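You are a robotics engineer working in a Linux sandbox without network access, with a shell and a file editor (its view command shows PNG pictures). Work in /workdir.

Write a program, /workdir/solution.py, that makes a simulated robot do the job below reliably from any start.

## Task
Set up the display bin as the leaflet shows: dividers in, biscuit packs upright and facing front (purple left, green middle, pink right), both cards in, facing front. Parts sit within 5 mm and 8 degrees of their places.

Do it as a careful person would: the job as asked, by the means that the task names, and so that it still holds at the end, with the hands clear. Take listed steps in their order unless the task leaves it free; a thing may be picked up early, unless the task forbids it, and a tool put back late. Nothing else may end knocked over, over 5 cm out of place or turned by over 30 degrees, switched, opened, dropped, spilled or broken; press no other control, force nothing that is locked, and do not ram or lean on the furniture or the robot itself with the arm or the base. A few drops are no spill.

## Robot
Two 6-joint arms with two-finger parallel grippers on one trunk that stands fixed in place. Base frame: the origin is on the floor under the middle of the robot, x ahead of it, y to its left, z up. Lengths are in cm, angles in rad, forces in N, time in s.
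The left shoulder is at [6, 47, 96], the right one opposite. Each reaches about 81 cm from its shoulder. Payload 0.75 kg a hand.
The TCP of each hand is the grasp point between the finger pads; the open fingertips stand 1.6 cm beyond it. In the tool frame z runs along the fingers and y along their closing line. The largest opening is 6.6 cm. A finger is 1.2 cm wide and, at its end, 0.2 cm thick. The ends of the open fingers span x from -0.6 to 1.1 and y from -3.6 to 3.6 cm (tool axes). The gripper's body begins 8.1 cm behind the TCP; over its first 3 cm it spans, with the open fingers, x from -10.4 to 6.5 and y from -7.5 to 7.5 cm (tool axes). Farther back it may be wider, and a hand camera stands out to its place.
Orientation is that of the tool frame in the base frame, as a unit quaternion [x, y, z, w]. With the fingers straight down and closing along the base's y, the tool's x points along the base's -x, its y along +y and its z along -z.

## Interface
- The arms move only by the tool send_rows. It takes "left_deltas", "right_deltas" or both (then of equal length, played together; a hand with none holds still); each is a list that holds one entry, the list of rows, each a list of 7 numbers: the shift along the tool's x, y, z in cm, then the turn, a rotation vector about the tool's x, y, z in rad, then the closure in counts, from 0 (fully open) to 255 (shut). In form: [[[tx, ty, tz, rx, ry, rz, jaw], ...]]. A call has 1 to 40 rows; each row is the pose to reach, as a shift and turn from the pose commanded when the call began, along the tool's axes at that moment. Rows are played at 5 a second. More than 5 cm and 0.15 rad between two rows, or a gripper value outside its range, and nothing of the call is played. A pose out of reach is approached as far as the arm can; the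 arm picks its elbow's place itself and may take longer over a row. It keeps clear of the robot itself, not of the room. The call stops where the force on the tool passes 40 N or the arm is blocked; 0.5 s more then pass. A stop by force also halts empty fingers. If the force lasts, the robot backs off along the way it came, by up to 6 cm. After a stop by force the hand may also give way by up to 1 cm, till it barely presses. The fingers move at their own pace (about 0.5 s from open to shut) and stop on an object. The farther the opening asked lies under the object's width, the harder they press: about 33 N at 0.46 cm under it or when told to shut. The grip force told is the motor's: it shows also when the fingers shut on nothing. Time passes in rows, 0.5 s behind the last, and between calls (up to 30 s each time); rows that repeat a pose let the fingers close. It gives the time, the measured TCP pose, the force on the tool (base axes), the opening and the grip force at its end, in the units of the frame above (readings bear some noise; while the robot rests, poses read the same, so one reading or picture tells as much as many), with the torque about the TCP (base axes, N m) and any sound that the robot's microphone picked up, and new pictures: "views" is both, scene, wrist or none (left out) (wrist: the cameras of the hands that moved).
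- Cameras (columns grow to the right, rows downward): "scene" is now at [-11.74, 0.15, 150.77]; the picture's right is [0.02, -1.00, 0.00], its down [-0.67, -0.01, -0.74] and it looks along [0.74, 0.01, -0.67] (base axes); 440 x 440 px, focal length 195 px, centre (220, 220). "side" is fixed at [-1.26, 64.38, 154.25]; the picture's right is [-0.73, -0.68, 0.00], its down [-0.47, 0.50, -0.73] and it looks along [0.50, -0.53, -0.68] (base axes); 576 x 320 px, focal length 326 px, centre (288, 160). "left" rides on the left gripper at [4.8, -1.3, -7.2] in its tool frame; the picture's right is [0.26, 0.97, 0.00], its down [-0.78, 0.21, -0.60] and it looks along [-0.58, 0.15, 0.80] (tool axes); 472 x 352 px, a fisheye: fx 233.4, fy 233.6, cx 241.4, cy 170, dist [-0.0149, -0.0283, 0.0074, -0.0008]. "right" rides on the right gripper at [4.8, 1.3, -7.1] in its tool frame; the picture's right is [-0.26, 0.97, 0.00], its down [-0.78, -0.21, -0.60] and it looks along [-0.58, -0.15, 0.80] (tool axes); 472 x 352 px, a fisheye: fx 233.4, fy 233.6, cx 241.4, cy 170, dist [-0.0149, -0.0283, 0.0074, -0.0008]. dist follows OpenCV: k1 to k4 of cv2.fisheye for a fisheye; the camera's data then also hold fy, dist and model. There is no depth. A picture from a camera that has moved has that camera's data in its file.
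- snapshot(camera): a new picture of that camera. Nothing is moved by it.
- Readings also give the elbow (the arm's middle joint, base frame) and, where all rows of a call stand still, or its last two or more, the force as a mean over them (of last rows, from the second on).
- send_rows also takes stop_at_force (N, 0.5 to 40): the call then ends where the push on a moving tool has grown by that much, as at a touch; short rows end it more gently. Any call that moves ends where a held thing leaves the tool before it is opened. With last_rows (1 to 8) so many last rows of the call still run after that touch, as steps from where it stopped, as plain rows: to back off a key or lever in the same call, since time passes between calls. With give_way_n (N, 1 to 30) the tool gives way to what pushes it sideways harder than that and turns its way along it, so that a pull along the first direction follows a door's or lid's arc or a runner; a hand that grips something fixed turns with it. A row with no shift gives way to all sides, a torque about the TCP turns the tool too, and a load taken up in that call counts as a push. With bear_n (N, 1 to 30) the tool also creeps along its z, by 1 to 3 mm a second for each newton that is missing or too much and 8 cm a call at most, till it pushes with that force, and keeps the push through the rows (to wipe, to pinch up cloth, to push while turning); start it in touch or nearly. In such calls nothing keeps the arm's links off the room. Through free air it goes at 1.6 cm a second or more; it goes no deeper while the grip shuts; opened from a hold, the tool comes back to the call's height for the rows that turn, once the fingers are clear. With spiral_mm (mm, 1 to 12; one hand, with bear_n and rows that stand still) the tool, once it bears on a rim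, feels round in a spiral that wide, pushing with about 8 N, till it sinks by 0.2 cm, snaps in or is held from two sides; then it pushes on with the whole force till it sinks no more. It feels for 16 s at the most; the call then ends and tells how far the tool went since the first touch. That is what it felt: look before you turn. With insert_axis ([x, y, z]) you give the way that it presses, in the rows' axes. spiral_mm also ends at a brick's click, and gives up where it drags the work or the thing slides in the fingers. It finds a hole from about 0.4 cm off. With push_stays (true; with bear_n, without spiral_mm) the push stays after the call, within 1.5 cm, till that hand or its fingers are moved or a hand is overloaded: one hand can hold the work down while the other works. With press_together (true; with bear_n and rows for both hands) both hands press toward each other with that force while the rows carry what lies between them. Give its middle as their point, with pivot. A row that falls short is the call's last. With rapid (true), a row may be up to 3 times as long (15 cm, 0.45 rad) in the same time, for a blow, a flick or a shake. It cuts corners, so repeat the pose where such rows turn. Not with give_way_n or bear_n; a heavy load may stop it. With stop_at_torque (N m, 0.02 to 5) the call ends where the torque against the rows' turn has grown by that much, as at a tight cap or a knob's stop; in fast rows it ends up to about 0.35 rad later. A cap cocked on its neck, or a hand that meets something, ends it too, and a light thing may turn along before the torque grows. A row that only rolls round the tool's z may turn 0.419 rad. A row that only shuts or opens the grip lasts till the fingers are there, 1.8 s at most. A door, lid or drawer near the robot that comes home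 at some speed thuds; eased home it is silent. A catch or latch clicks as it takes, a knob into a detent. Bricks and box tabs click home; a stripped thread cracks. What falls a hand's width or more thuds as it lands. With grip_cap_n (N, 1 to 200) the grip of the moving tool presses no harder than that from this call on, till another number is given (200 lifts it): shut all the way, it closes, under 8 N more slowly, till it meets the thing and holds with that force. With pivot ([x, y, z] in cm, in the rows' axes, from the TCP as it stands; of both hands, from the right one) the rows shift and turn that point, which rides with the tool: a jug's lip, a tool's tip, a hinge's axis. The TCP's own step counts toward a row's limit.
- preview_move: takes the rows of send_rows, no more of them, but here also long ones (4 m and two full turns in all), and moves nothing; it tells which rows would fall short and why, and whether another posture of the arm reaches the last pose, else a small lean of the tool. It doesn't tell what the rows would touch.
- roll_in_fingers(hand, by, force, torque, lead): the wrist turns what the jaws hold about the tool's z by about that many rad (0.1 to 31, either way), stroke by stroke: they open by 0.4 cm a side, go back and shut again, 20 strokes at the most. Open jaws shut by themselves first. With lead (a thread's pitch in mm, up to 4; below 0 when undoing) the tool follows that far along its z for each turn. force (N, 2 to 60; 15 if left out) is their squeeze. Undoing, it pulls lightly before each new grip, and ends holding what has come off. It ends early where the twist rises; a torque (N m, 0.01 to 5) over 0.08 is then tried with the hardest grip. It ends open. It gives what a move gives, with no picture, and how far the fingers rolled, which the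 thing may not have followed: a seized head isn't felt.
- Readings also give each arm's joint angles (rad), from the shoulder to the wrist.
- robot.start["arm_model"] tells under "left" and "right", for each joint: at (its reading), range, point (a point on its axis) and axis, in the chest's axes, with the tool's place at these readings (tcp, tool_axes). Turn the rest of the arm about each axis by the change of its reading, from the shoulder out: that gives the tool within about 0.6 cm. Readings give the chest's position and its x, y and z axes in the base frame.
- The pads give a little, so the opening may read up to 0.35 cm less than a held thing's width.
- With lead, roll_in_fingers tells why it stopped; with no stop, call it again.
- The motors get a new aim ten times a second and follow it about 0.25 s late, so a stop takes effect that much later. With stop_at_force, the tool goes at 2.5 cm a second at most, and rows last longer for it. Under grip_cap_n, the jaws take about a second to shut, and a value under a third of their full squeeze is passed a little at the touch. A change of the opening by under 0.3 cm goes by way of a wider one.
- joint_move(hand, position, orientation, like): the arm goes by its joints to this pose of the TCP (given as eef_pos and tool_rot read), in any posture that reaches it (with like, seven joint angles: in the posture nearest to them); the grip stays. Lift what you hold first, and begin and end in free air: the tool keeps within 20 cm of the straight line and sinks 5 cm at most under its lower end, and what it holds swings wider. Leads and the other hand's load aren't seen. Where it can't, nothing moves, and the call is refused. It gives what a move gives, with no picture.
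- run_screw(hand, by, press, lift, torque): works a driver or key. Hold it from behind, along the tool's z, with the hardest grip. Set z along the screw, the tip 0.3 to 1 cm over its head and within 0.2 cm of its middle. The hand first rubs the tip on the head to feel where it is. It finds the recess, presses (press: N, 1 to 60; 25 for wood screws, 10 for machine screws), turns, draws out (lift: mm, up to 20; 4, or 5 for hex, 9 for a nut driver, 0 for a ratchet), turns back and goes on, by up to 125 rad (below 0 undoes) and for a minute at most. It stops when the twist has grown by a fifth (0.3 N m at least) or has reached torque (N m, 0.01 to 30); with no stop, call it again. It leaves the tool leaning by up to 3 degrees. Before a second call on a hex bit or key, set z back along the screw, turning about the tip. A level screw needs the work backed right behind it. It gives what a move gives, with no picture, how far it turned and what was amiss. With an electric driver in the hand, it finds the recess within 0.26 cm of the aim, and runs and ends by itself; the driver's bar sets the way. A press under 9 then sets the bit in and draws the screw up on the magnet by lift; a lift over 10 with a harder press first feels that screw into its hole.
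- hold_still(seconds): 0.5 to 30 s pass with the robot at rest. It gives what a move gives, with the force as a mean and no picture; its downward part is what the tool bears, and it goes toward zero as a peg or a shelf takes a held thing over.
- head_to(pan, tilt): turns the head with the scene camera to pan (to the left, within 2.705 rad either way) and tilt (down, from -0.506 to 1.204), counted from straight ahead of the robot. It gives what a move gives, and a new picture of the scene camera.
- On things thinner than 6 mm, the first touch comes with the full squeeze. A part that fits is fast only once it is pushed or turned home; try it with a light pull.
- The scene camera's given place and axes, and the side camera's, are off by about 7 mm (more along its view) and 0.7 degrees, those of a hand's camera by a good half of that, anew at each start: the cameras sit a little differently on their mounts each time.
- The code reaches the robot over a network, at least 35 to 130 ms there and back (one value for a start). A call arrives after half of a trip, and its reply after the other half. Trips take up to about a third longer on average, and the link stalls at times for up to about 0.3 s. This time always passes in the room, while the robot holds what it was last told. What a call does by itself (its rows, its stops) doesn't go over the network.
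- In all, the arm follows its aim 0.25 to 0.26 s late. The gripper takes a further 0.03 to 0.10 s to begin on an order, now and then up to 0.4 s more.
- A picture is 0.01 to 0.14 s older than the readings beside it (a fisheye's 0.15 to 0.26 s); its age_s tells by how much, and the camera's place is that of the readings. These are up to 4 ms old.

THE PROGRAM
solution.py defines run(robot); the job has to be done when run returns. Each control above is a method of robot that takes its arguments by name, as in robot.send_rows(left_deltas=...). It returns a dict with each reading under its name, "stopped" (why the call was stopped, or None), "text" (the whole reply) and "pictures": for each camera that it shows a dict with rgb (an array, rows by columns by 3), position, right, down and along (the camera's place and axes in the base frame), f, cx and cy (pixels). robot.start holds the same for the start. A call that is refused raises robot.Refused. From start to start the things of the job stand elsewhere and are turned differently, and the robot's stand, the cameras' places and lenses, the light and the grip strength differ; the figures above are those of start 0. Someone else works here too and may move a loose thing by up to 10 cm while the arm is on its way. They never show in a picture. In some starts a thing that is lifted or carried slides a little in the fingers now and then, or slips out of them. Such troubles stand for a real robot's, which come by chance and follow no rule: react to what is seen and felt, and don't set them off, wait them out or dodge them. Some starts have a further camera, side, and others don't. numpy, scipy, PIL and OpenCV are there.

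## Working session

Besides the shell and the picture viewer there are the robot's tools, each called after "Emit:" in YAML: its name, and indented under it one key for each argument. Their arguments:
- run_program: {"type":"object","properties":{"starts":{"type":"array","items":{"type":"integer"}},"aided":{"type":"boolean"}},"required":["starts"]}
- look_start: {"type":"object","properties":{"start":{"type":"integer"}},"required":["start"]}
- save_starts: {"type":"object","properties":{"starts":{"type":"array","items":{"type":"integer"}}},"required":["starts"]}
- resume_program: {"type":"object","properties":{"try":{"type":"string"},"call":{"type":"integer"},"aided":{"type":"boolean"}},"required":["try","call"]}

Start 0 reads:
time: 0.0
left_eef_pos: [36.61, 19.99, 98.31]
left_tool_rot: [0.002, 1.0, 0.005, -0.006]
left_wrist_force: [-0.1, 0.6, 0.1]
left_ft_torque: [-0.01, -0.01, -0.02]
left_width: 6.59
left_gripper_force: 0.0
left_joint angles: [0.723, 0.197, 0.0, 1.573, 0.0, 1.386, 0.719]
left_elbow: [14.8, 39.21, 124.19]
right_eef_pos: [33.16, -71.1, 105.39]
right_tool_rot: [0.001, 1.0, 0.009, -0.012]
right_wrist_force: [-0.3, -0.6, 0.4]
right_ft_torque: [0.0, 0.0, 0.01]
right_width: 6.59
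right_gripper_force: 0.1
right_joint angles: [-0.724, 0.031, 0.0, 1.553, -0.003, 1.587, -0.723]
right_elbow: [11.19, -51.61, 125.79]
chest position: [-0.0, -0.02, 96.0]
chest axes: [[1.0, 0.0, 0.0], [0.0, 1.0, 0.0], [0.0, 0.0, 1.0]]
head pan, tilt: [0.017, 0.735]
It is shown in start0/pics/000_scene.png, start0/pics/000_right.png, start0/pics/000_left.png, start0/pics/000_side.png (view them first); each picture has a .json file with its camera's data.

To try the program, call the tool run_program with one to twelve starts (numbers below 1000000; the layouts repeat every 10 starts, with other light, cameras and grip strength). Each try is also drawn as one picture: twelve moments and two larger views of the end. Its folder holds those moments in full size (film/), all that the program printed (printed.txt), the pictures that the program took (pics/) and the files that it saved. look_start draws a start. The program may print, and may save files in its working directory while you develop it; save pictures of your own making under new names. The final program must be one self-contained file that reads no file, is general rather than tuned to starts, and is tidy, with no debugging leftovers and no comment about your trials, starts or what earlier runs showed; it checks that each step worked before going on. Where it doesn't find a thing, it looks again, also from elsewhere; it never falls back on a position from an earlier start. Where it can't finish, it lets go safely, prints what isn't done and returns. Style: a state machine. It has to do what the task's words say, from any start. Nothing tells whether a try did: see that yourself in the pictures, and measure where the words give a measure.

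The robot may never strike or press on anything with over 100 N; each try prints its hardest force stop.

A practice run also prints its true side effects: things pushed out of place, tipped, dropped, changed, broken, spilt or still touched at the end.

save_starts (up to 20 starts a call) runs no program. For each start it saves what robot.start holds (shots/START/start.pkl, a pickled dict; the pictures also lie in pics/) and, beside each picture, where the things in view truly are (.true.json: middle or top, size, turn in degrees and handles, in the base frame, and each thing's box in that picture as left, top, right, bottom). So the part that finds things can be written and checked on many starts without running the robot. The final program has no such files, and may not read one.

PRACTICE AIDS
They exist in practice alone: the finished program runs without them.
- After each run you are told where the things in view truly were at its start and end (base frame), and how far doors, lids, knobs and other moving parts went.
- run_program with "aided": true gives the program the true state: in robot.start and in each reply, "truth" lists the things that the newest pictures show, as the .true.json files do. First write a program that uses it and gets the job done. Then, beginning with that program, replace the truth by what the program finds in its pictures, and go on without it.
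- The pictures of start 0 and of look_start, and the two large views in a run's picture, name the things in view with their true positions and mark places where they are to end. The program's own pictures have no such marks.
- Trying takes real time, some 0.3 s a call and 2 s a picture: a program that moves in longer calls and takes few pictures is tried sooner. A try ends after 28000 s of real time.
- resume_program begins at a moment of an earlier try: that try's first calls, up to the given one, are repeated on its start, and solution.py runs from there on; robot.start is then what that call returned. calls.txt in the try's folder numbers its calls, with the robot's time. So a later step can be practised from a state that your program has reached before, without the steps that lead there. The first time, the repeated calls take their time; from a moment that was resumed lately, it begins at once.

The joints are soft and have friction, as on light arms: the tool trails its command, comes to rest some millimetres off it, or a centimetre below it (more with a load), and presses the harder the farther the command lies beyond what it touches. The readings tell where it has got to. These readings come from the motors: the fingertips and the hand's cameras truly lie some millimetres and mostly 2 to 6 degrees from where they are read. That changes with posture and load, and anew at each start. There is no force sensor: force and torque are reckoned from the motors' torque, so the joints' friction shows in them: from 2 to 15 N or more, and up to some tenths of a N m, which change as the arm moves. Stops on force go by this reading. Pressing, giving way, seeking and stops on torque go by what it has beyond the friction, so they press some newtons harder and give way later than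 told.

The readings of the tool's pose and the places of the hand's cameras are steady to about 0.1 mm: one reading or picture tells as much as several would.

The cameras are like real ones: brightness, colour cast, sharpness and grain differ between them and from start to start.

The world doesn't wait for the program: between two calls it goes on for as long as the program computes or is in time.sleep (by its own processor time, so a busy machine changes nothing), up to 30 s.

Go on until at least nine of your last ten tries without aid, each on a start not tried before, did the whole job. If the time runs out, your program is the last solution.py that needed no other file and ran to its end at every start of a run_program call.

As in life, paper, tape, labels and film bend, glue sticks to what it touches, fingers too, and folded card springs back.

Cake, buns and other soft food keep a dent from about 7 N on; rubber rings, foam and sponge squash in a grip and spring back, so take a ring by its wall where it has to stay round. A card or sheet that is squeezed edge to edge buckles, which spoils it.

```bash
cd /workdir; ls -laR . | head -50; nproc; free -g; python3 -c "import numpy, scipy, cv2, PIL; print(numpy.__version__, scipy.__version__, cv2.__version__, PIL.__version__)"; for f in start0/pics/*.json; do echo $f; cat $f; echo; done
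```

```text
.:
total 16
drwxr-xr-x  4 agent agent 4096 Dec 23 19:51 .
drwxr-xr-x 22 root  root  4096 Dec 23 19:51 ..
drwxr-xr-x  2 agent agent 4096 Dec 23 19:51 pics
drwxr-xr-x  3 agent agent 4096 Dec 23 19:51 start0

./pics:
total 8
drwxr-xr-x 2 agent agent 4096 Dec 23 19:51 .
drwxr-xr-x 4 agent agent 4096 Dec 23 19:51 ..

./start0:
total 12
drwxr-xr-x 3 agent agent 4096 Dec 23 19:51 .
drwxr-xr-x 4 agent agent 4096 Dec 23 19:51 ..
drwxr-xr-x 2 agent agent 4096 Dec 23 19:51 pics

./start0/pics:
total 1112
drwxr-xr-x 2 agent agent   4096 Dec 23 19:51 .
drwxr-xr-x 3 agent agent   4096 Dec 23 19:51 ..
-rw-r--r-- 1 agent agent    273 Jan  1  1970 000_left.json
-rw-r--r-- 1 agent agent 282734 Jan  1  1970 000_left.png
-rw-r--r-- 1 agent agent    275 Jan  1  1970 000_right.json
-rw-r--r-- 1 agent agent 256065 Jan  1  1970 000_right.png
-rw-r--r-- 1 agent agent    195 Jan  1  1970 000_scene.json
-rw-r--r-- 1 agent agent 243493 Jan  1  1970 000_scene.png
-rw-r--r-- 1 agent agent    194 Jan  1  1970 000_side.json
-rw-r--r-- 1 agent agent 323400 Jan  1  1970 000_side.png
2
               total        used        free      shared  buff/cache   available
Mem:               3           0           3           0           0           3
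Swap:              0           0           0
2.3.5 1.16.1 4.12.0 12.3.0
start0/pics/000_left.json
{"position": [31.8, 18.61, 105.58], "right": [-0.2541, 0.9671, 0.0115], "down": [0.7832, 0.1988, 0.5892], "along": [0.5676, 0.1587, -0.8078], "f": 233.4, "cx": 241.4, "cy": 170.0, "fy": 233.6, "dist": [-0.0149, -0.0283, 0.0074, -0.0008], "model": "fisheye", "age_s": 0.205}
start0/pics/000_right.json
{"position": [28.57, -69.86, 112.62], "right": [0.2577, 0.9662, 0.0086], "down": [0.7895, -0.2157, 0.5746], "along": [0.557, -0.1414, -0.8184], "f": 233.4, "cx": 241.4, "cy": 170.0, "fy": 233.6, "dist": [-0.0149, -0.0283, 0.0074, -0.0008], "model": "fisheye", "age_s": 0.193}
start0/pics/000_scene.json
{"position": [-11.74, 0.15, 150.77], "right": [0.0168, -0.9999, 0.0], "down": [-0.6702, -0.0112, -0.7421], "along": [0.742, 0.0124, -0.6703], "f": 195.1, "cx": 220.0, "cy": 220.0, "age_s": 0.047}
start0/pics/000_side.json
{"position": [-1.26, 64.38, 154.25], "right": [-0.731, -0.6824, 0.0], "down": [-0.4664, 0.4996, -0.73], "along": [0.4981, -0.5336, -0.6835], "f": 325.6, "cx": 288.0, "cy": 160.0, "age_s": 0.044}
```

View /workdir/start0/pics/000_scene.png

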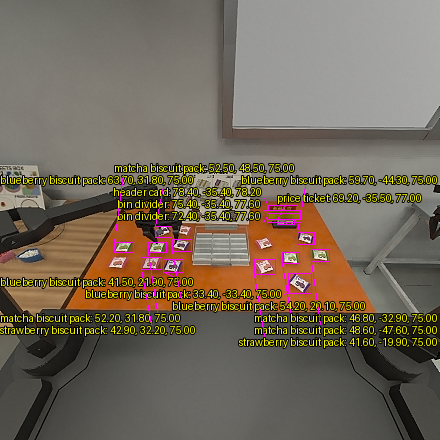

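View /workdir/start0/pics/000_right.png

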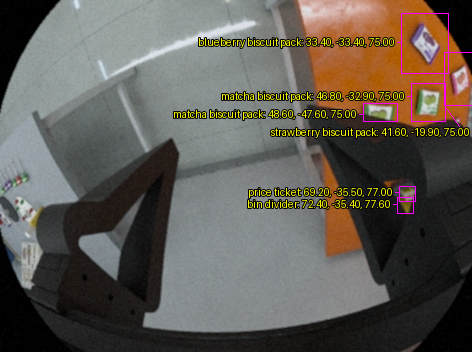

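View /workdir/start0/pics/000_left.png

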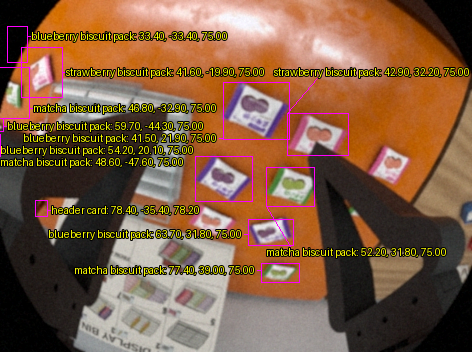

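View /workdir/start0/pics/000_side.png

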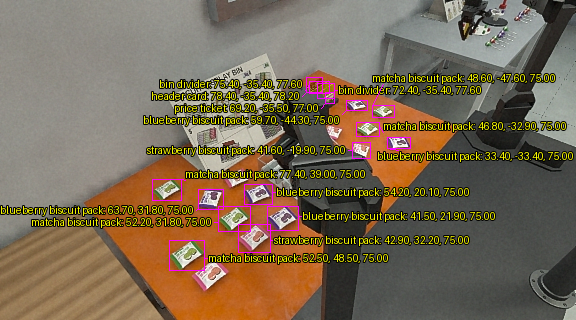

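Emit:
save_starts:
  starts: [0,1,2,3,4,5,6,7,8,9]

```text
shots/0: start.pkl, pics/000_scene.true.json, pics/000_right.true.json, pics/000_left.true.json, pics/000_side.true.json
shots/1: start.pkl, pics/000_scene.true.json, pics/000_right.true.json, pics/000_left.true.json, pics/000_side.true.json
shots/2: start.pkl, pics/000_scene.true.json, pics/000_right.true.json, pics/000_left.true.json, pics/000_side.true.json
shots/3: start.pkl, pics/000_scene.true.json, pics/000_right.true.json, pics/000_left.true.json, pics/000_side.true.json
shots/4: start.pkl, pics/000_scene.true.json, pics/000_right.true.json, pics/000_left.true.json, pics/000_side.true.json
shots/5: start.pkl, pics/000_scene.true.json, pics/000_right.true.json, pics/000_left.true.json, pics/000_side.true.json
shots/6: start.pkl, pics/000_scene.true.json, pics/000_right.true.json, pics/000_left.true.json, pics/000_side.true.json
shots/7: start.pkl, pics/000_scene.true.json, pics/000_right.true.json, pics/000_left.true.json, pics/000_side.true.json
shots/8: start.pkl, pics/000_scene.true.json, pics/000_right.true.json, pics/000_left.true.json, pics/000_side.true.json
shots/9: start.pkl, pics/000_scene.true.json, pics/000_right.true.json, pics/000_left.true.json, pics/000_side.true.json
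```

Emit:
look_start:
  start: 1

```text
time: 0.0
left_eef_pos: [32.43, 14.03, 104.73]
left_tool_rot: [0.001, 1.0, 0.006, -0.004]
left_wrist_force: [0.5, 1.1, 0.1]
left_ft_torque: [0.02, 0.01, 0.04]
left_width: 6.6
left_gripper_force: 0.0
left_joint angles: [0.895, 0.229, 0.0, 1.312, 0.0, 1.616, 0.892]
left_elbow: [13.88, 37.2, 123.92]
right_eef_pos: [31.43, -16.12, 107.24]
right_tool_rot: [-0.002, 1.0, -0.006, -0.004]
right_wrist_force: [0.7, -0.1, 0.4]
right_ft_torque: [0.03, 0.0, -0.01]
right_width: 6.6
right_gripper_force: 0.1
right_joint angles: [0.883, 0.15, 0.0, 1.339, -0.002, 1.667, 0.878]
right_elbow: [12.62, -39.01, 124.79]
chest position: [-0.0, 0.01, 96.02]
chest axes: [[1.0, 0.0004, 0.0], [-0.0004, 1.0, 0.0], [0.0, 0.0, 1.0]]
head pan, tilt: [0.014, 0.906]
pictures: runs/002_start1/pics/000_scene.png, runs/002_start1/pics/000_right.png, runs/002_start1/pics/000_left.png, runs/002_start1/pics/000_side.png
```

```bash
cd /workdir; ls shots/0 shots/0/pics; cat shots/0/pics/000_scene.true.json; echo; cat shots/0/pics/000_side.true.json; echo; python3 -c "
import pickle
d=pickle.load(open('shots/0/start.pkl','rb'))
for k,v in d.items():
    if k=='pictures':
        for c,p in v.items(): print(c,{kk:(vv if kk!='rgb' else vv.shape) for kk,vv in p.items()})
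    else: print(k,repr(v))
"
```

```text
shots/0:
pics
start.pkl

shots/0/pics:
000_left.json
000_left.png
000_left.true.json
000_right.json
000_right.png
000_right.true.json
000_scene.json
000_scene.png
000_scene.true.json
000_side.json
000_side.png
000_side.true.json
{"time_s": 0.0, "things": [{"name": "bin divider", "centre": [72.4, -35.4, 77.6], "size": [17.8, 0.3, 6.2], "yaw": -90.0, "tilt": 3, "foot_top_z": [74.5, 80.7], "box": [267, 213, 301, 222]}, {"name": "bin divider", "centre": [75.4, -35.4, 77.6], "size": [17.8, 0.3, 6.2], "yaw": -90.0, "tilt": 3, "foot_top_z": [74.5, 80.7], "box": [267, 210, 300, 219]}, {"name": "price ticket", "centre": [69.2, -35.5, 77.0], "size": [8.5, 0.3, 5.0], "yaw": -90.0, "tilt": 0, "foot_top_z": [74.5, 79.5], "box": [277, 219, 294, 224]}, {"name": "header card", "centre": [78.4, -35.4, 78.2], "size": [16.0, 0.3, 7.5], "yaw": -90.0, "tilt": 3, "foot_top_z": [74.5, 82.0], "box": [268, 205, 297, 210]}, {"name": "blueberry biscuit pack", "centre": [59.7, -44.3, 75.0], "size": [7.6, 5.8, 2.1], "yaw": -117.0, "tilt": 0, "foot_top_z": [74.0, 76.1], "box": [297, 232, 314, 244]}, {"name": "blueberry biscuit pack", "centre": [41.5, 21.9, 75.0], "size": [7.6, 5.8, 2.1], "yaw": -100.0, "tilt": 0, "foot_top_z": [74.0, 76.1], "box": [163, 259, 183, 272]}, {"name": "blueberry biscuit pack", "centre": [63.7, 31.8, 75.0], "size": [7.6, 5.8, 2.1], "yaw": -56.0, "tilt": 0, "foot_top_z": [74.0, 76.1], "box": [155, 226, 171, 237]}, {"name": "blueberry biscuit pack", "centre": [33.4, -33.4, 75.0], "size": [7.6, 5.8, 2.1], "yaw": -134.0, "tilt": 0, "foot_top_z": [74.0, 76.1], "box": [288, 273, 311, 293]}, {"name": "blueberry biscuit pack", "centre": [54.2, 20.1, 75.0], "size": [7.6, 5.8, 2.1], "yaw": -110.0, "tilt": 0, "foot_top_z": [74.0, 76.1], "box":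 [172, 239, 191, 251]}, {"name": "matcha biscuit pack", "centre": [46.8, -32.9, 75.0], "size": [7.6, 5.8, 2.1], "yaw": -99.0, "tilt": 0, "foot_top_z": [74.0, 76.1], "box": [282, 252, 299, 263]}, {"name": "matcha biscuit pack", "centre": [52.2, 31.8, 75.0], "size": [7.6, 5.8, 2.1], "yaw": -94.0, "tilt": 0, "foot_top_z": [74.0, 76.1], "box": [148, 242, 166, 252]}, {"name": "matcha biscuit pack", "centre": [48.6, -47.6, 75.0], "size": [7.6, 5.8, 2.1], "yaw": -101.0, "tilt": 0, "foot_top_z": [74.0, 76.1], "box": [311, 249, 329, 261]}, {"name": "matcha biscuit pack", "centre": [52.5, 48.5, 75.0], "size": [7.6, 5.8, 2.1], "yaw": -94.0, "tilt": 0, "foot_top_z": [74.0, 76.1], "box": [114, 242, 133, 252]}, {"name": "matcha biscuit pack", "centre": [77.4, 39.0, 75.0], "size": [7.6, 5.8, 2.1], "yaw": -92.0, "tilt": 0, "foot_top_z": [74.0, 76.1]}, {"name": "strawberry biscuit pack", "centre": [42.9, 32.2, 75.0], "size": [7.6, 5.8, 2.1], "yaw": -93.0, "tilt": 0, "foot_top_z": [74.0, 76.1], "box": [141, 257, 161, 269]}, {"name": "strawberry biscuit pack", "centre": [41.6, -19.9, 75.0], "size": [7.6, 5.8, 2.1], "yaw": -70.0, "tilt": 0, "foot_top_z": [74.0, 76.1], "box": [254, 259, 275, 274]}]}
{"time_s": 0.0, "things": [{"name": "bin divider", "centre": [72.4, -35.4, 77.6], "size": [17.8, 0.3, 6.2], "yaw": -90.0, "tilt": 3, "foot_top_z": [74.5, 80.7], "box": [317, 83, 334, 98]}, {"name": "bin divider", "centre": [75.4, -35.4, 77.6], "size": [17.8, 0.3, 6.2], "yaw": -90.0, "tilt": 3, "foot_top_z": [74.5, 80.7], "box": [309, 81, 329, 93]}, {"name": "price ticket", "centre": [69.2, -35.5, 77.0], "size": [8.5, 0.3, 5.0], "yaw": -90.0, "tilt": 0, "foot_top_z": [74.5, 79.5], "box": [325, 92, 334, 103]}, {"name": "header card", "centre": [78.4, -35.4, 78.2], "size": [16.0, 0.3, 7.5], "yaw": -90.0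, "tilt": 3, "foot_top_z": [74.5, 82.0], "box": [306, 77, 322, 92]}, {"name": "blueberry biscuit pack", "centre": [59.7, -44.3, 75.0], "size": [7.6, 5.8, 2.1], "yaw": -117.0, "tilt": 0, "foot_top_z": [74.0, 76.1], "box": [346, 100, 367, 110]}, {"name": "blueberry biscuit pack", "centre": [41.5, 21.9, 75.0], "size": [7.6, 5.8, 2.1], "yaw": -100.0, "tilt": 0, "foot_top_z": [74.0, 76.1], "box": [267, 206, 298, 230]}, {"name": "blueberry biscuit pack", "centre": [63.7, 31.8, 75.0], "size": [7.6, 5.8, 2.1], "yaw": -56.0, "tilt": 0, "foot_top_z": [74.0, 76.1], "box": [198, 189, 223, 209]}, {"name": "blueberry biscuit pack", "centre": [33.4, -33.4, 75.0], "size": [7.6, 5.8, 2.1], "yaw": -134.0, "tilt": 0, "foot_top_z": [74.0, 76.1], "box": [387, 137, 410, 148]}, {"name": "blueberry biscuit pack", "centre": [54.2, 20.1, 75.0], "size": [7.6, 5.8, 2.1], "yaw": -110.0, "tilt": 0, "foot_top_z": [74.0, 76.1], "box": [244, 184, 272, 204]}, {"name": "matcha biscuit pack", "centre": [46.8, -32.9, 75.0], "size": [7.6, 5.8, 2.1], "yaw": -99.0, "tilt": 0, "foot_top_z": [74.0, 76.1], "box": [356, 122, 379, 136]}, {"name": "matcha biscuit pack", "centre": [52.2, 31.8, 75.0], "size": [7.6, 5.8, 2.1], "yaw": -94.0, "tilt": 0, "foot_top_z": [74.0, 76.1], "box": [218, 206, 250, 231]}, {"name": "matcha biscuit pack", "centre": [48.6, -47.6, 75.0], "size": [7.6, 5.8, 2.1], "yaw": -101.0, "tilt": 0, "foot_top_z": [74.0, 76.1], "box": [372, 105, 394, 117]}, {"name": "matcha biscuit pack", "centre": [52.5, 48.5, 75.0], "size": [7.6, 5.8, 2.1], "yaw": -94.0, "tilt": 0, "foot_top_z": [74.0, 76.1], "box": [169, 240, 204, 270]}, {"name": "matcha biscuit pack", "centre": [77.4, 39.0, 75.0], "size": [7.6, 5.8, 2.1], "yaw": -92.0, "tilt": 0, "foot_top_z": [74.0, 76.1], "box": [152, 179, 181, 200]}, {"name":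 "strawberry biscuit pack", "centre": [42.9, 32.2, 75.0], "size": [7.6, 5.8, 2.1], "yaw": -93.0, "tilt": 0, "foot_top_z": [74.0, 76.1], "box": [238, 224, 270, 252]}, {"name": "strawberry biscuit pack", "centre": [41.6, -19.9, 75.0], "size": [7.6, 5.8, 2.1], "yaw": -70.0, "tilt": 0, "foot_top_z": [74.0, 76.1], "box": [352, 142, 370, 158]}]}
stopped None
text 'time: 0.0\nleft_eef_pos: [36.61, 19.99, 98.31]\nleft_tool_rot: [0.002, 1.0, 0.005, -0.006]\nleft_wrist_force: [-0.1, 0.6, 0.1]\nleft_ft_torque: [-0.01, -0.01, -0.02]\nleft_width: 6.59\nleft_gripper_force: 0.0\nleft_joint angles: [0.723, 0.197, 0.0, 1.573, 0.0, 1.386, 0.719]\nleft_elbow: [14.8, 39.21, 124.19]\nright_eef_pos: [33.16, -71.1, 105.39]\nright_tool_rot: [0.001, 1.0, 0.009, -0.012]\nright_wrist_force: [-0.3, -0.6, 0.4]\nright_ft_torque: [0.0, 0.0, 0.01]\nright_width: 6.59\nright_gripper_force: 0.1\nright_joint angles: [-0.724, 0.031, 0.0, 1.553, -0.003, 1.587, -0.723]\nright_elbow: [11.19, -51.61, 125.79]\nchest position: [-0.0, -0.02, 96.0]\nchest axes: [[1.0, 0.0, 0.0], [0.0, 1.0, 0.0], [0.0, 0.0, 1.0]]\nhead pan, tilt: [0.017, 0.735]'
time 0.0
left_eef_pos [36.61, 19.99, 98.31]
left_tool_rot [0.002, 1.0, 0.005, -0.006]
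left_wrist_force [-0.1, 0.6, 0.1]
left_ft_torque [-0.01, -0.01, -0.02]
left_width 6.59
left_gripper_force 0.0
left_joint angles [0.723, 0.197, 0.0, 1.573, 0.0, 1.386, 0.719]
left_elbow [14.8, 39.21, 124.19]
right_eef_pos [33.16, -71.1, 105.39]
right_tool_rot [0.001, 1.0, 0.009, -0.012]
right_wrist_force [-0.3, -0.6, 0.4]
right_ft_torque [0.0, 0.0, 0.01]
right_width 6.59
right_gripper_force 0.1
right_joint angles [-0.724, 0.031, 0.0, 1.553, -0.003, 1.587, -0.723]
right_elbow [11.19, -51.61, 125.79]
chest position [-0.0, -0.02, 96.0]
chest axes [[1.0, 0.0, 0.0], [0.0, 1.0, 0.0], [0.0, 0.0, 1.0]]
head pan, tilt [0.017, 0.735]
scene {'position': array([-1.1740e+01,  1.5000e-01,  1.5077e+02]), 'right': array([ 0.0168, -0.9999,  0.    ]), 'down': array([-0.6702, -0.0112, -0.7421]), 'along': array([ 0.742 ,  0.0124, -0.6703]), 'f': 195.1, 'cx': 220.0, 'cy': 220.0, 'age_s': 0.047, 'rgb': (440, 440, 3)}
right {'position': array([ 28.57, -69.86, 112.62]), 'right': array([0.2577, 0.9662, 0.0086]), 'down': array([ 0.7895, -0.2157,  0.5746]), 'along': array([ 0.557 , -0.1414, -0.8184]), 'f': 233.4, 'cx': 241.4, 'cy': 170.0, 'fy': 233.6, 'dist': array([-0.0149, -0.0283,  0.0074, -0.0008]), 'model': 'fisheye', 'age_s': 0.193, 'rgb': (352, 472, 3)}
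left {'position': array([ 31.8 ,  18.61, 105.58]), 'right': array([-0.2541,  0.9671,  0.0115]), 'down': array([0.7832, 0.1988, 0.5892]), 'along': array([ 0.5676,  0.1587, -0.8078]), 'f': 233.4, 'cx': 241.4, 'cy': 170.0, 'fy': 233.6, 'dist': array([-0.0149, -0.0283,  0.0074, -0.0008]), 'model': 'fisheye', 'age_s': 0.205, 'rgb': (352, 472, 3)}
side {'position': array([ -1.26,  64.38, 154.25]), 'right': array([-0.731 , -0.6824,  0.    ]), 'down': array([-0.4664,  0.4996, -0.73  ]), 'along': array([ 0.4981, -0.5336, -0.6835]), 'f': 325.6, 'cx': 288.0, 'cy': 160.0, 'age_s': 0.044, 'rgb': (320, 576, 3)}
arm_model {'left': {'at': [0.72292, 0.19775, 0.0, 1.57307, 0.00052, 1.38666, 0.71908], 'range': [[-3.05433, 3.05433], [-1.81514, 1.22173], [0.0, 0.0], [0.03491, 3.10669], [-3.05433, 3.05433], [-1.8326, 2.19911], [-3.05433, 3.05433]], 'point': [[6.0, 47.0, -4.81], [6.0, 47.0, 0.0], [6.0, 47.0, 0.0], [14.8, 39.24, 28.25], [29.5, 26.27, 24.27], [36.85, 19.79, 22.28], [36.72, 19.89, 11.81]], 'axis': [[0.0, 0.0, -1.0], [0.6615, 0.7499, 0.0], [0.0, 0.0, 0.0], [0.6615, 0.7499, 0.0], [-0.735, 0.6484, 0.1987], [0.6615, 0.75, -0.0006], [0.0122, -0.01, 0.9999]], 'slides': [False, False, False, False, False, False, False], 'tcp': [36.61, 19.99, 2.31], 'tool_axes': [[-0.9999, 0.0028, 0.0115], [0.0029, 0.9999, 0.01], [-0.0114, 0.01, -0.9999]]}, 'right': {'at': [-0.72379, 0.03142, 0.0, 1.55387, -0.00367, 1.58581, -0.72187], 'range': [[-3.05433, 3.05433], [-1.81514, 1.22173], [0.0, 0.0], [0.03491, 3.10669], [-3.05433, 3.05433], [-1.8326, 2.19911], [-3.05433, 3.05433]], 'point': [[6.0, -47.0, -4.8], [6.0, -47.0, 0.0], [6.0, -47.0, 0.0], [11.16, -51.56, 29.8], [26.15, -64.81, 29.51], [33.64, -71.43, 29.37], [33.38, -71.25, 18.9]], 'axis': [[0.0, 0.0, 1.0], [0.6622, 0.7493, 0.0], [0.0, 0.0, 0.0],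 [0.6622, 0.7493, 0.0], [0.7492, -0.6621, -0.0144], [0.6622, 0.7493, -0.0037], [-0.0245, 0.0168, -0.9996]], 'slides': [False, False, False, False, False, False, False], 'tcp': [33.16, -71.09, 9.4], 'tool_axes': [[-0.9997, 0.0026, 0.0237], [0.003, 0.9999, 0.0167], [-0.0237, 0.0168, -0.9996]]}}
```

View /workdir/runs/002_start1/pics/000_scene.png

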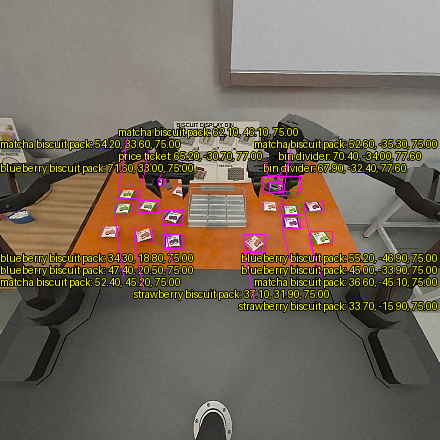

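```bash
cd /workdir; mkdir -p v; cat > up.py <<'E'
import sys, cv2
from PIL import Image
def up(src,dst,box=None,s=3):
    im=Image.open(src).convert('RGB')
    if box: im=im.crop(box)
    im=im.resize((int(im.width*s),int(im.height*s)),Image.BICUBIC); im.save(dst)
if __name__=='__main__':
    a=sys.argv
    up(a[1],a[2],tuple(map(int,a[4].split(','))) if len(a)>4 else None,float(a[3]))
E
python3 up.py shots/0/pics/000_scene.png v/a.png 5 90,150,350,320
python3 up.py shots/0/pics/000_side.png v/b.png 3.5 130,30,460,310
python3 - <<'E'
import json
for s in range(10):
    print('---',s)
    seen={}
    for c in ['scene','side','left','right']:
        try: d=json.load(open(f'shots/{s}/pics/000_{c}.true.json'))
        except Exception as e: print(c,e); continue
        for t in d['things']:
            seen[(t['name'],tuple(t['centre']))]=t
    for k,t in sorted(seen.items()):
        print(t['name'],t['centre'],t['size'],t['yaw'],t['tilt'],{k:v for k,v in t.items() if k not in('name','centre','size','yaw','tilt','box','foot_top_z')})
E
```

```text
--- 0
bin divider [72.4, -35.4, 77.6] [17.8, 0.3, 6.2] -90.0 3 {}
bin divider [75.4, -35.4, 77.6] [17.8, 0.3, 6.2] -90.0 3 {}
blueberry biscuit pack [33.4, -33.4, 75.0] [7.6, 5.8, 2.1] -134.0 0 {}
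blueberry biscuit pack [41.5, 21.9, 75.0] [7.6, 5.8, 2.1] -100.0 0 {}
blueberry biscuit pack [54.2, 20.1, 75.0] [7.6, 5.8, 2.1] -110.0 0 {}
blueberry biscuit pack [59.7, -44.3, 75.0] [7.6, 5.8, 2.1] -117.0 0 {}
blueberry biscuit pack [63.7, 31.8, 75.0] [7.6, 5.8, 2.1] -56.0 0 {}
header card [78.4, -35.4, 78.2] [16.0, 0.3, 7.5] -90.0 3 {}
matcha biscuit pack [46.8, -32.9, 75.0] [7.6, 5.8, 2.1] -99.0 0 {}
matcha biscuit pack [48.6, -47.6, 75.0] [7.6, 5.8, 2.1] -101.0 0 {}
matcha biscuit pack [52.2, 31.8, 75.0] [7.6, 5.8, 2.1] -94.0 0 {}
matcha biscuit pack [52.5, 48.5, 75.0] [7.6, 5.8, 2.1] -94.0 0 {}
matcha biscuit pack [77.4, 39.0, 75.0] [7.6, 5.8, 2.1] -92.0 0 {}
price ticket [69.2, -35.5, 77.0] [8.5, 0.3, 5.0] -90.0 0 {}
strawberry biscuit pack [41.6, -19.9, 75.0] [7.6, 5.8, 2.1] -70.0 0 {}
strawberry biscuit pack [42.9, 32.2, 75.0] [7.6, 5.8, 2.1] -93.0 0 {}
--- 1
bin divider [67.9, -32.4, 77.6] [17.8, 0.3, 6.2] -123.0 3 {}
bin divider [70.4, -34.0, 77.6] [17.8, 0.3, 6.2] -123.0 3 {}
blueberry biscuit pack [34.3, 18.8, 75.0] [7.6, 5.8, 2.1] -81.0 0 {}
blueberry biscuit pack [45.0, -33.9, 75.0] [7.6, 5.8, 2.1] -91.0 0 {}
blueberry biscuit pack [47.4, 20.5, 75.0] [7.6, 5.8, 2.1] -112.0 0 {}
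blueberry biscuit pack [55.2, -46.9, 75.0] [7.6, 5.8, 2.1] -82.0 0 {}
blueberry biscuit pack [71.6, 33.0, 75.0] [7.6, 5.8, 2.1] -87.0 0 {}
header card [72.9, -35.7, 78.2] [16.0, 0.3, 7.5] -123.0 3 {}
matcha biscuit pack [36.6, -45.1, 75.0] [7.6, 5.8, 2.1] -77.0 0 {}
matcha biscuit pack [52.4, 45.2, 75.0] [7.6, 5.8, 2.1] -88.0 0 {}
matcha biscuit pack [52.6, -35.3, 75.0] [7.6, 5.8, 2.1] -89.0 0 {}
matcha biscuit pack [54.2, 33.6, 75.0] [7.6, 5.8, 2.1] -107.0 0 {}
matcha biscuit pack [62.1, 46.1, 75.0] [7.6, 5.8, 2.1] -97.0 0 {}
price ticket [65.2, -30.7, 77.0] [8.5, 0.3, 5.0] -123.0 0 {}
strawberry biscuit pack [33.7, -15.9, 75.0] [7.6, 5.8, 2.1] -52.0 0 {}
strawberry biscuit pack [37.1, 31.9, 75.0] [7.6, 5.8, 2.1] -68.0 0 {}
--- 2
bin divider [74.1, -34.7, 77.6] [17.8, 0.3, 6.2] -62.0 3 {}
bin divider [76.8, -33.3, 77.6] [17.8, 0.3, 6.2] -62.0 3 {}
blueberry biscuit pack [37.5, 21.7, 75.0] [7.6, 5.8, 2.1] -108.0 0 {}
blueberry biscuit pack [44.4, -31.9, 75.0] [7.6, 5.8, 2.1] -126.0 0 {}
blueberry biscuit pack [54.1, 21.6, 75.0] [7.6, 5.8, 2.1] -116.0 0 {}
blueberry biscuit pack [55.3, -44.6, 75.0] [7.6, 5.8, 2.1] -111.0 0 {}
blueberry biscuit pack [70.6, 33.8, 75.0] [7.6, 5.8, 2.1] -66.0 0 {}
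header card [79.5, -31.9, 78.2] [16.0, 0.3, 7.5] -62.0 3 {}
matcha biscuit pack [45.4, -47.0, 75.0] [7.6, 5.8, 2.1] -69.0 0 {}
matcha biscuit pack [53.1, 32.3, 75.0] [7.6, 5.8, 2.1] -8.0 0 {}
matcha biscuit pack [53.4, 48.6, 75.0] [7.6, 5.8, 2.1] -85.0 0 {}
matcha biscuit pack [54.1, -32.3, 75.0] [7.6, 5.8, 2.1] -86.0 0 {}
matcha biscuit pack [62.5, 49.3, 75.0] [7.6, 5.8, 2.1] -83.0 0 {}
price ticket [71.3, -36.2, 77.0] [8.5, 0.3, 5.0] -62.0 0 {}
strawberry biscuit pack [43.9, 31.8, 75.0] [7.6, 5.8, 2.1] -84.0 0 {}
strawberry biscuit pack [45.7, -20.1, 75.0] [7.6, 5.8, 2.1] -98.0 0 {}
--- 3
bin divider [65.7, -35.1, 77.6] [17.8, 0.3, 6.2] -104.0 3 {}
bin divider [68.6, -35.8, 77.6] [17.8, 0.3, 6.2] -104.0 3 {}
blueberry biscuit pack [31.1, 15.7, 75.0] [7.6, 5.8, 2.1] -81.0 0 {}
blueberry biscuit pack [38.5, -31.9, 75.0] [7.6, 5.8, 2.1] -97.0 0 {}
blueberry biscuit pack [54.8, -45.8, 75.0] [7.6, 5.8, 2.1] -89.0 0 {}
blueberry biscuit pack [55.4, 20.8, 75.0] [7.6, 5.8, 2.1] -108.0 0 {}
blueberry biscuit pack [74.1, 31.6, 75.0] [7.6, 5.8, 2.1] -93.0 0 {}
header card [71.6, -36.5, 78.2] [16.0, 0.3, 7.5] -104.0 3 {}
matcha biscuit pack [45.1, -44.3, 75.0] [7.6, 5.8, 2.1] -86.0 0 {}
matcha biscuit pack [52.4, -32.7, 75.0] [7.6, 5.8, 2.1] -69.0 0 {}
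matcha biscuit pack [53.3, 46.3, 75.0] [7.6, 5.8, 2.1] -94.0 0 {}
matcha biscuit pack [55.2, 31.2, 75.0] [7.6, 5.8, 2.1] -78.0 0 {}
matcha biscuit pack [61.9, 42.2, 75.0] [7.6, 5.8, 2.1] -93.0 0 {}
price ticket [62.6, -34.3, 77.0] [8.5, 0.3, 5.0] -104.0 0 {}
strawberry biscuit pack [41.2, -21.2, 75.0] [7.6, 5.8, 2.1] -117.0 0 {}
strawberry biscuit pack [42.4, 25.3, 75.0] [7.6, 5.8, 2.1] -2.0 0 {}
--- 4
bin divider [66.1, -37.5, 77.6] [17.8, 0.3, 6.2] -84.0 3 {}
bin divider [69.1, -37.2, 77.6] [17.8, 0.3, 6.2] -84.0 3 {}
blueberry biscuit pack [33.9, -30.1, 75.0] [7.6, 5.8, 2.1] -103.0 0 {}
blueberry biscuit pack [39.2, 21.8, 75.0] [7.6, 5.8, 2.1] -110.0 0 {}
blueberry biscuit pack [51.6, 20.8, 75.0] [7.6, 5.8, 2.1] -107.0 0 {}
blueberry biscuit pack [52.4, -44.6, 75.0] [7.6, 5.8, 2.1] -85.0 0 {}
blueberry biscuit pack [67.2, 32.6, 75.0] [7.6, 5.8, 2.1] -95.0 0 {}
header card [72.1, -36.8, 78.2] [16.0, 0.3, 7.5] -84.0 3 {}
matcha biscuit pack [40.7, -42.3, 75.0] [7.6, 5.8, 2.1] -84.0 0 {}
matcha biscuit pack [48.1, -32.5, 75.0] [7.6, 5.8, 2.1] -99.0 0 {}
matcha biscuit pack [54.3, 44.1, 75.0] [7.6, 5.8, 2.1] -76.0 0 {}
matcha biscuit pack [55.2, 34.0, 75.0] [7.6, 5.8, 2.1] -81.0 0 {}
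matcha biscuit pack [77.6, 35.0, 75.0] [7.6, 5.8, 2.1] -115.0 0 {}
price ticket [63.0, -37.8, 77.0] [8.5, 0.3, 5.0] -84.0 0 {}
strawberry biscuit pack [33.4, -13.3, 75.0] [7.6, 5.8, 2.1] -99.0 0 {}
strawberry biscuit pack [46.7, 33.0, 75.0] [7.6, 5.8, 2.1] -81.0 0 {}
--- 5
bin divider [65.7, -36.3, 77.6] [17.8, 0.3, 6.2] -98.0 3 {}
bin divider [68.7, -36.7, 77.6] [17.8, 0.3, 6.2] -98.0 3 {}
blueberry biscuit pack [32.7, -31.2, 75.0] [7.6, 5.8, 2.1] -129.0 0 {}
blueberry biscuit pack [35.5, 9.8, 75.0] [7.6, 5.8, 2.1] -62.0 0 {}
blueberry biscuit pack [45.7, 15.6, 75.0] [7.6, 5.8, 2.1] -75.0 0 {}
blueberry biscuit pack [63.5, 28.1, 75.0] [7.6, 5.8, 2.1] -92.0 0 {}
blueberry biscuit pack [66.0, -53.0, 75.0] [7.6, 5.8, 2.1] 118.0 0 {}
header card [71.7, -37.1, 78.2] [16.0, 0.3, 7.5] -98.0 3 {}
matcha biscuit pack [51.7, -36.8, 75.0] [7.6, 5.8, 2.1] -76.0 0 {}
matcha biscuit pack [52.4, 34.7, 75.0] [7.6, 5.8, 2.1] -81.0 0 {}
matcha biscuit pack [53.3, -53.9, 75.0] [7.6, 5.8, 2.1] -56.0 0 {}
matcha biscuit pack [55.5, 21.0, 75.0] [7.6, 5.8, 2.1] -94.0 0 {}
matcha biscuit pack [64.6, 41.6, 75.0] [7.6, 5.8, 2.1] -96.0 0 {}
price ticket [62.6, -35.8, 77.0] [8.5, 0.3, 5.0] -98.0 0 {}
strawberry biscuit pack [43.3, 28.7, 75.0] [7.6, 5.8, 2.1] -92.0 0 {}
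strawberry biscuit pack [45.6, -25.2, 75.0] [7.6, 5.8, 2.1] -90.0 0 {}
--- 6
bin divider [71.3, -37.5, 77.6] [17.8, 0.3, 6.2] -59.0 3 {}
bin divider [73.9, -35.9, 77.6] [17.8, 0.3, 6.2] -59.0 3 {}
blueberry biscuit pack [39.5, -31.9, 75.0] [7.6, 5.8, 2.1] -131.0 0 {}
blueberry biscuit pack [44.9, 21.5, 75.0] [7.6, 5.8, 2.1] -110.0 0 {}
blueberry biscuit pack [54.0, -44.3, 75.0] [7.6, 5.8, 2.1] -78.0 0 {}
blueberry biscuit pack [54.8, 20.1, 75.0] [7.6, 5.8, 2.1] -90.0 0 {}
blueberry biscuit pack [62.3, 31.1, 75.0] [7.6, 5.8, 2.1] -98.0 0 {}
header card [76.5, -34.4, 78.2] [16.0, 0.3, 7.5] -59.0 3 {}
matcha biscuit pack [39.2, -44.3, 75.0] [7.6, 5.8, 2.1] -51.0 0 {}
matcha biscuit pack [52.6, -33.8, 75.0] [7.6, 5.8, 2.1] -87.0 0 {}
matcha biscuit pack [52.8, 32.7, 75.0] [7.6, 5.8, 2.1] -98.0 0 {}
matcha biscuit pack [57.0, 44.7, 75.0] [7.6, 5.8, 2.1] -91.0 0 {}
matcha biscuit pack [73.8, 34.4, 75.0] [7.6, 5.8, 2.1] -97.0 0 {}
price ticket [68.6, -39.1, 77.0] [8.5, 0.3, 5.0] -59.0 0 {}
strawberry biscuit pack [43.9, 32.3, 75.0] [7.6, 5.8, 2.1] -107.0 0 {}
strawberry biscuit pack [45.6, -19.8, 75.0] [7.6, 5.8, 2.1] -75.0 0 {}
--- 7
bin divider [75.6, -31.4, 77.6] [17.8, 0.3, 6.2] -121.0 3 {}
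bin divider [78.2, -33.0, 77.6] [17.8, 0.3, 6.2] -121.0 3 {}
blueberry biscuit pack [34.7, -31.8, 75.0] [7.6, 5.8, 2.1] -119.0 0 {}
blueberry biscuit pack [38.3, 21.2, 75.0] [7.6, 5.8, 2.1] -90.0 0 {}
blueberry biscuit pack [48.3, 21.2, 75.0] [7.6, 5.8, 2.1] -106.0 0 {}
blueberry biscuit pack [57.6, -46.6, 75.0] [7.6, 5.8, 2.1] -60.0 0 {}
blueberry biscuit pack [72.2, 33.8, 75.0] [7.6, 5.8, 2.1] -78.0 0 {}
header card [80.8, -34.6, 78.2] [16.0, 0.3, 7.5] -121.0 3 {}
matcha biscuit pack [39.4, -44.5, 75.0] [7.6, 5.8, 2.1] -102.0 0 {}
matcha biscuit pack [55.0, 45.0, 75.0] [7.6, 5.8, 2.1] -91.0 0 {}
matcha biscuit pack [55.4, 33.2, 75.0] [7.6, 5.8, 2.1] -56.0 0 {}
matcha biscuit pack [56.9, -33.7, 75.0] [7.6, 5.8, 2.1] 81.0 0 {}
matcha biscuit pack [68.2, 45.7, 75.0] [7.6, 5.8, 2.1] -115.0 0 {}
price ticket [72.9, -29.8, 77.0] [8.5, 0.3, 5.0] -121.0 0 {}
strawberry biscuit pack [32.0, -15.1, 75.0] [7.6, 5.8, 2.1] -87.0 0 {}
strawberry biscuit pack [34.9, 32.4, 75.0] [7.6, 5.8, 2.1] -73.0 0 {}
--- 8
bin divider [73.3, -34.9, 77.6] [17.8, 0.3, 6.2] -109.0 3 {}
bin divider [76.1, -35.8, 77.6] [17.8, 0.3, 6.2] -109.0 3 {}
blueberry biscuit pack [33.6, -23.4, 75.0] [7.6, 5.8, 2.1] -62.0 0 {}
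blueberry biscuit pack [35.5, 17.1, 75.0] [7.6, 5.8, 2.1] -83.0 0 {}
blueberry biscuit pack [46.0, 20.7, 75.0] [7.6, 5.8, 2.1] -70.0 0 {}
blueberry biscuit pack [57.7, -44.2, 75.0] [7.6, 5.8, 2.1] -152.0 0 {}
blueberry biscuit pack [62.3, 32.4, 75.0] [7.6, 5.8, 2.1] -92.0 0 {}
header card [79.0, -36.8, 78.2] [16.0, 0.3, 7.5] -109.0 3 {}
matcha biscuit pack [36.6, -40.5, 75.0] [7.6, 5.8, 2.1] -59.0 0 {}
matcha biscuit pack [47.4, -33.0, 75.0] [7.6, 5.8, 2.1] -59.0 0 {}
matcha biscuit pack [54.3, 33.2, 75.0] [7.6, 5.8, 2.1] -86.0 0 {}
matcha biscuit pack [54.7, 48.6, 75.0] [7.6, 5.8, 2.1] -113.0 0 {}
matcha biscuit pack [76.8, 39.5, 75.0] [7.6, 5.8, 2.1] -103.0 0 {}
price ticket [70.3, -33.8, 77.0] [8.5, 0.3, 5.0] -109.0 0 {}
strawberry biscuit pack [40.9, 33.3, 75.0] [7.6, 5.8, 2.1] -112.0 0 {}
strawberry biscuit pack [45.3, -21.6, 75.0] [7.6, 5.8, 2.1] -77.0 0 {}
--- 9
bin divider [67.0, -41.1, 77.6] [17.8, 0.3, 6.2] -75.0 3 {}
bin divider [69.9, -40.3, 77.6] [17.8, 0.3, 6.2] -75.0 3 {}
blueberry biscuit pack [35.1, -27.5, 75.0] [7.6, 5.8, 2.1] -75.0 0 {}
blueberry biscuit pack [37.1, 17.1, 75.0] [7.6, 5.8, 2.1] -47.0 0 {}
blueberry biscuit pack [54.7, -52.7, 75.0] [7.6, 5.8, 2.1] -84.0 0 {}
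blueberry biscuit pack [56.0, 16.0, 75.0] [7.6, 5.8, 2.1] -94.0 0 {}
blueberry biscuit pack [67.3, 27.5, 75.0] [7.6, 5.8, 2.1] -48.0 0 {}
header card [72.8, -39.6, 78.2] [16.0, 0.3, 7.5] -75.0 3 {}
matcha biscuit pack [32.3, -47.0, 75.0] [7.6, 5.8, 2.1] -47.0 0 {}
matcha biscuit pack [53.2, 38.6, 75.0] [7.6, 5.8, 2.1] -108.0 0 {}
matcha biscuit pack [54.6, -38.4, 75.0] [7.6, 5.8, 2.1] -67.0 0 {}
matcha biscuit pack [57.6, 26.9, 75.0] [7.6, 5.8, 2.1] -87.0 0 {}
matcha biscuit pack [66.4, 43.9, 75.0] [7.6, 5.8, 2.1] -80.0 0 {}
price ticket [63.9, -41.9, 77.0] [8.5, 0.3, 5.0] -75.0 0 {}
strawberry biscuit pack [34.6, 28.3, 75.0] [7.6, 5.8, 2.1] -74.0 0 {}
strawberry biscuit pack [35.5, -14.7, 75.0] [7.6, 5.8, 2.1] -119.0 0 {}
```

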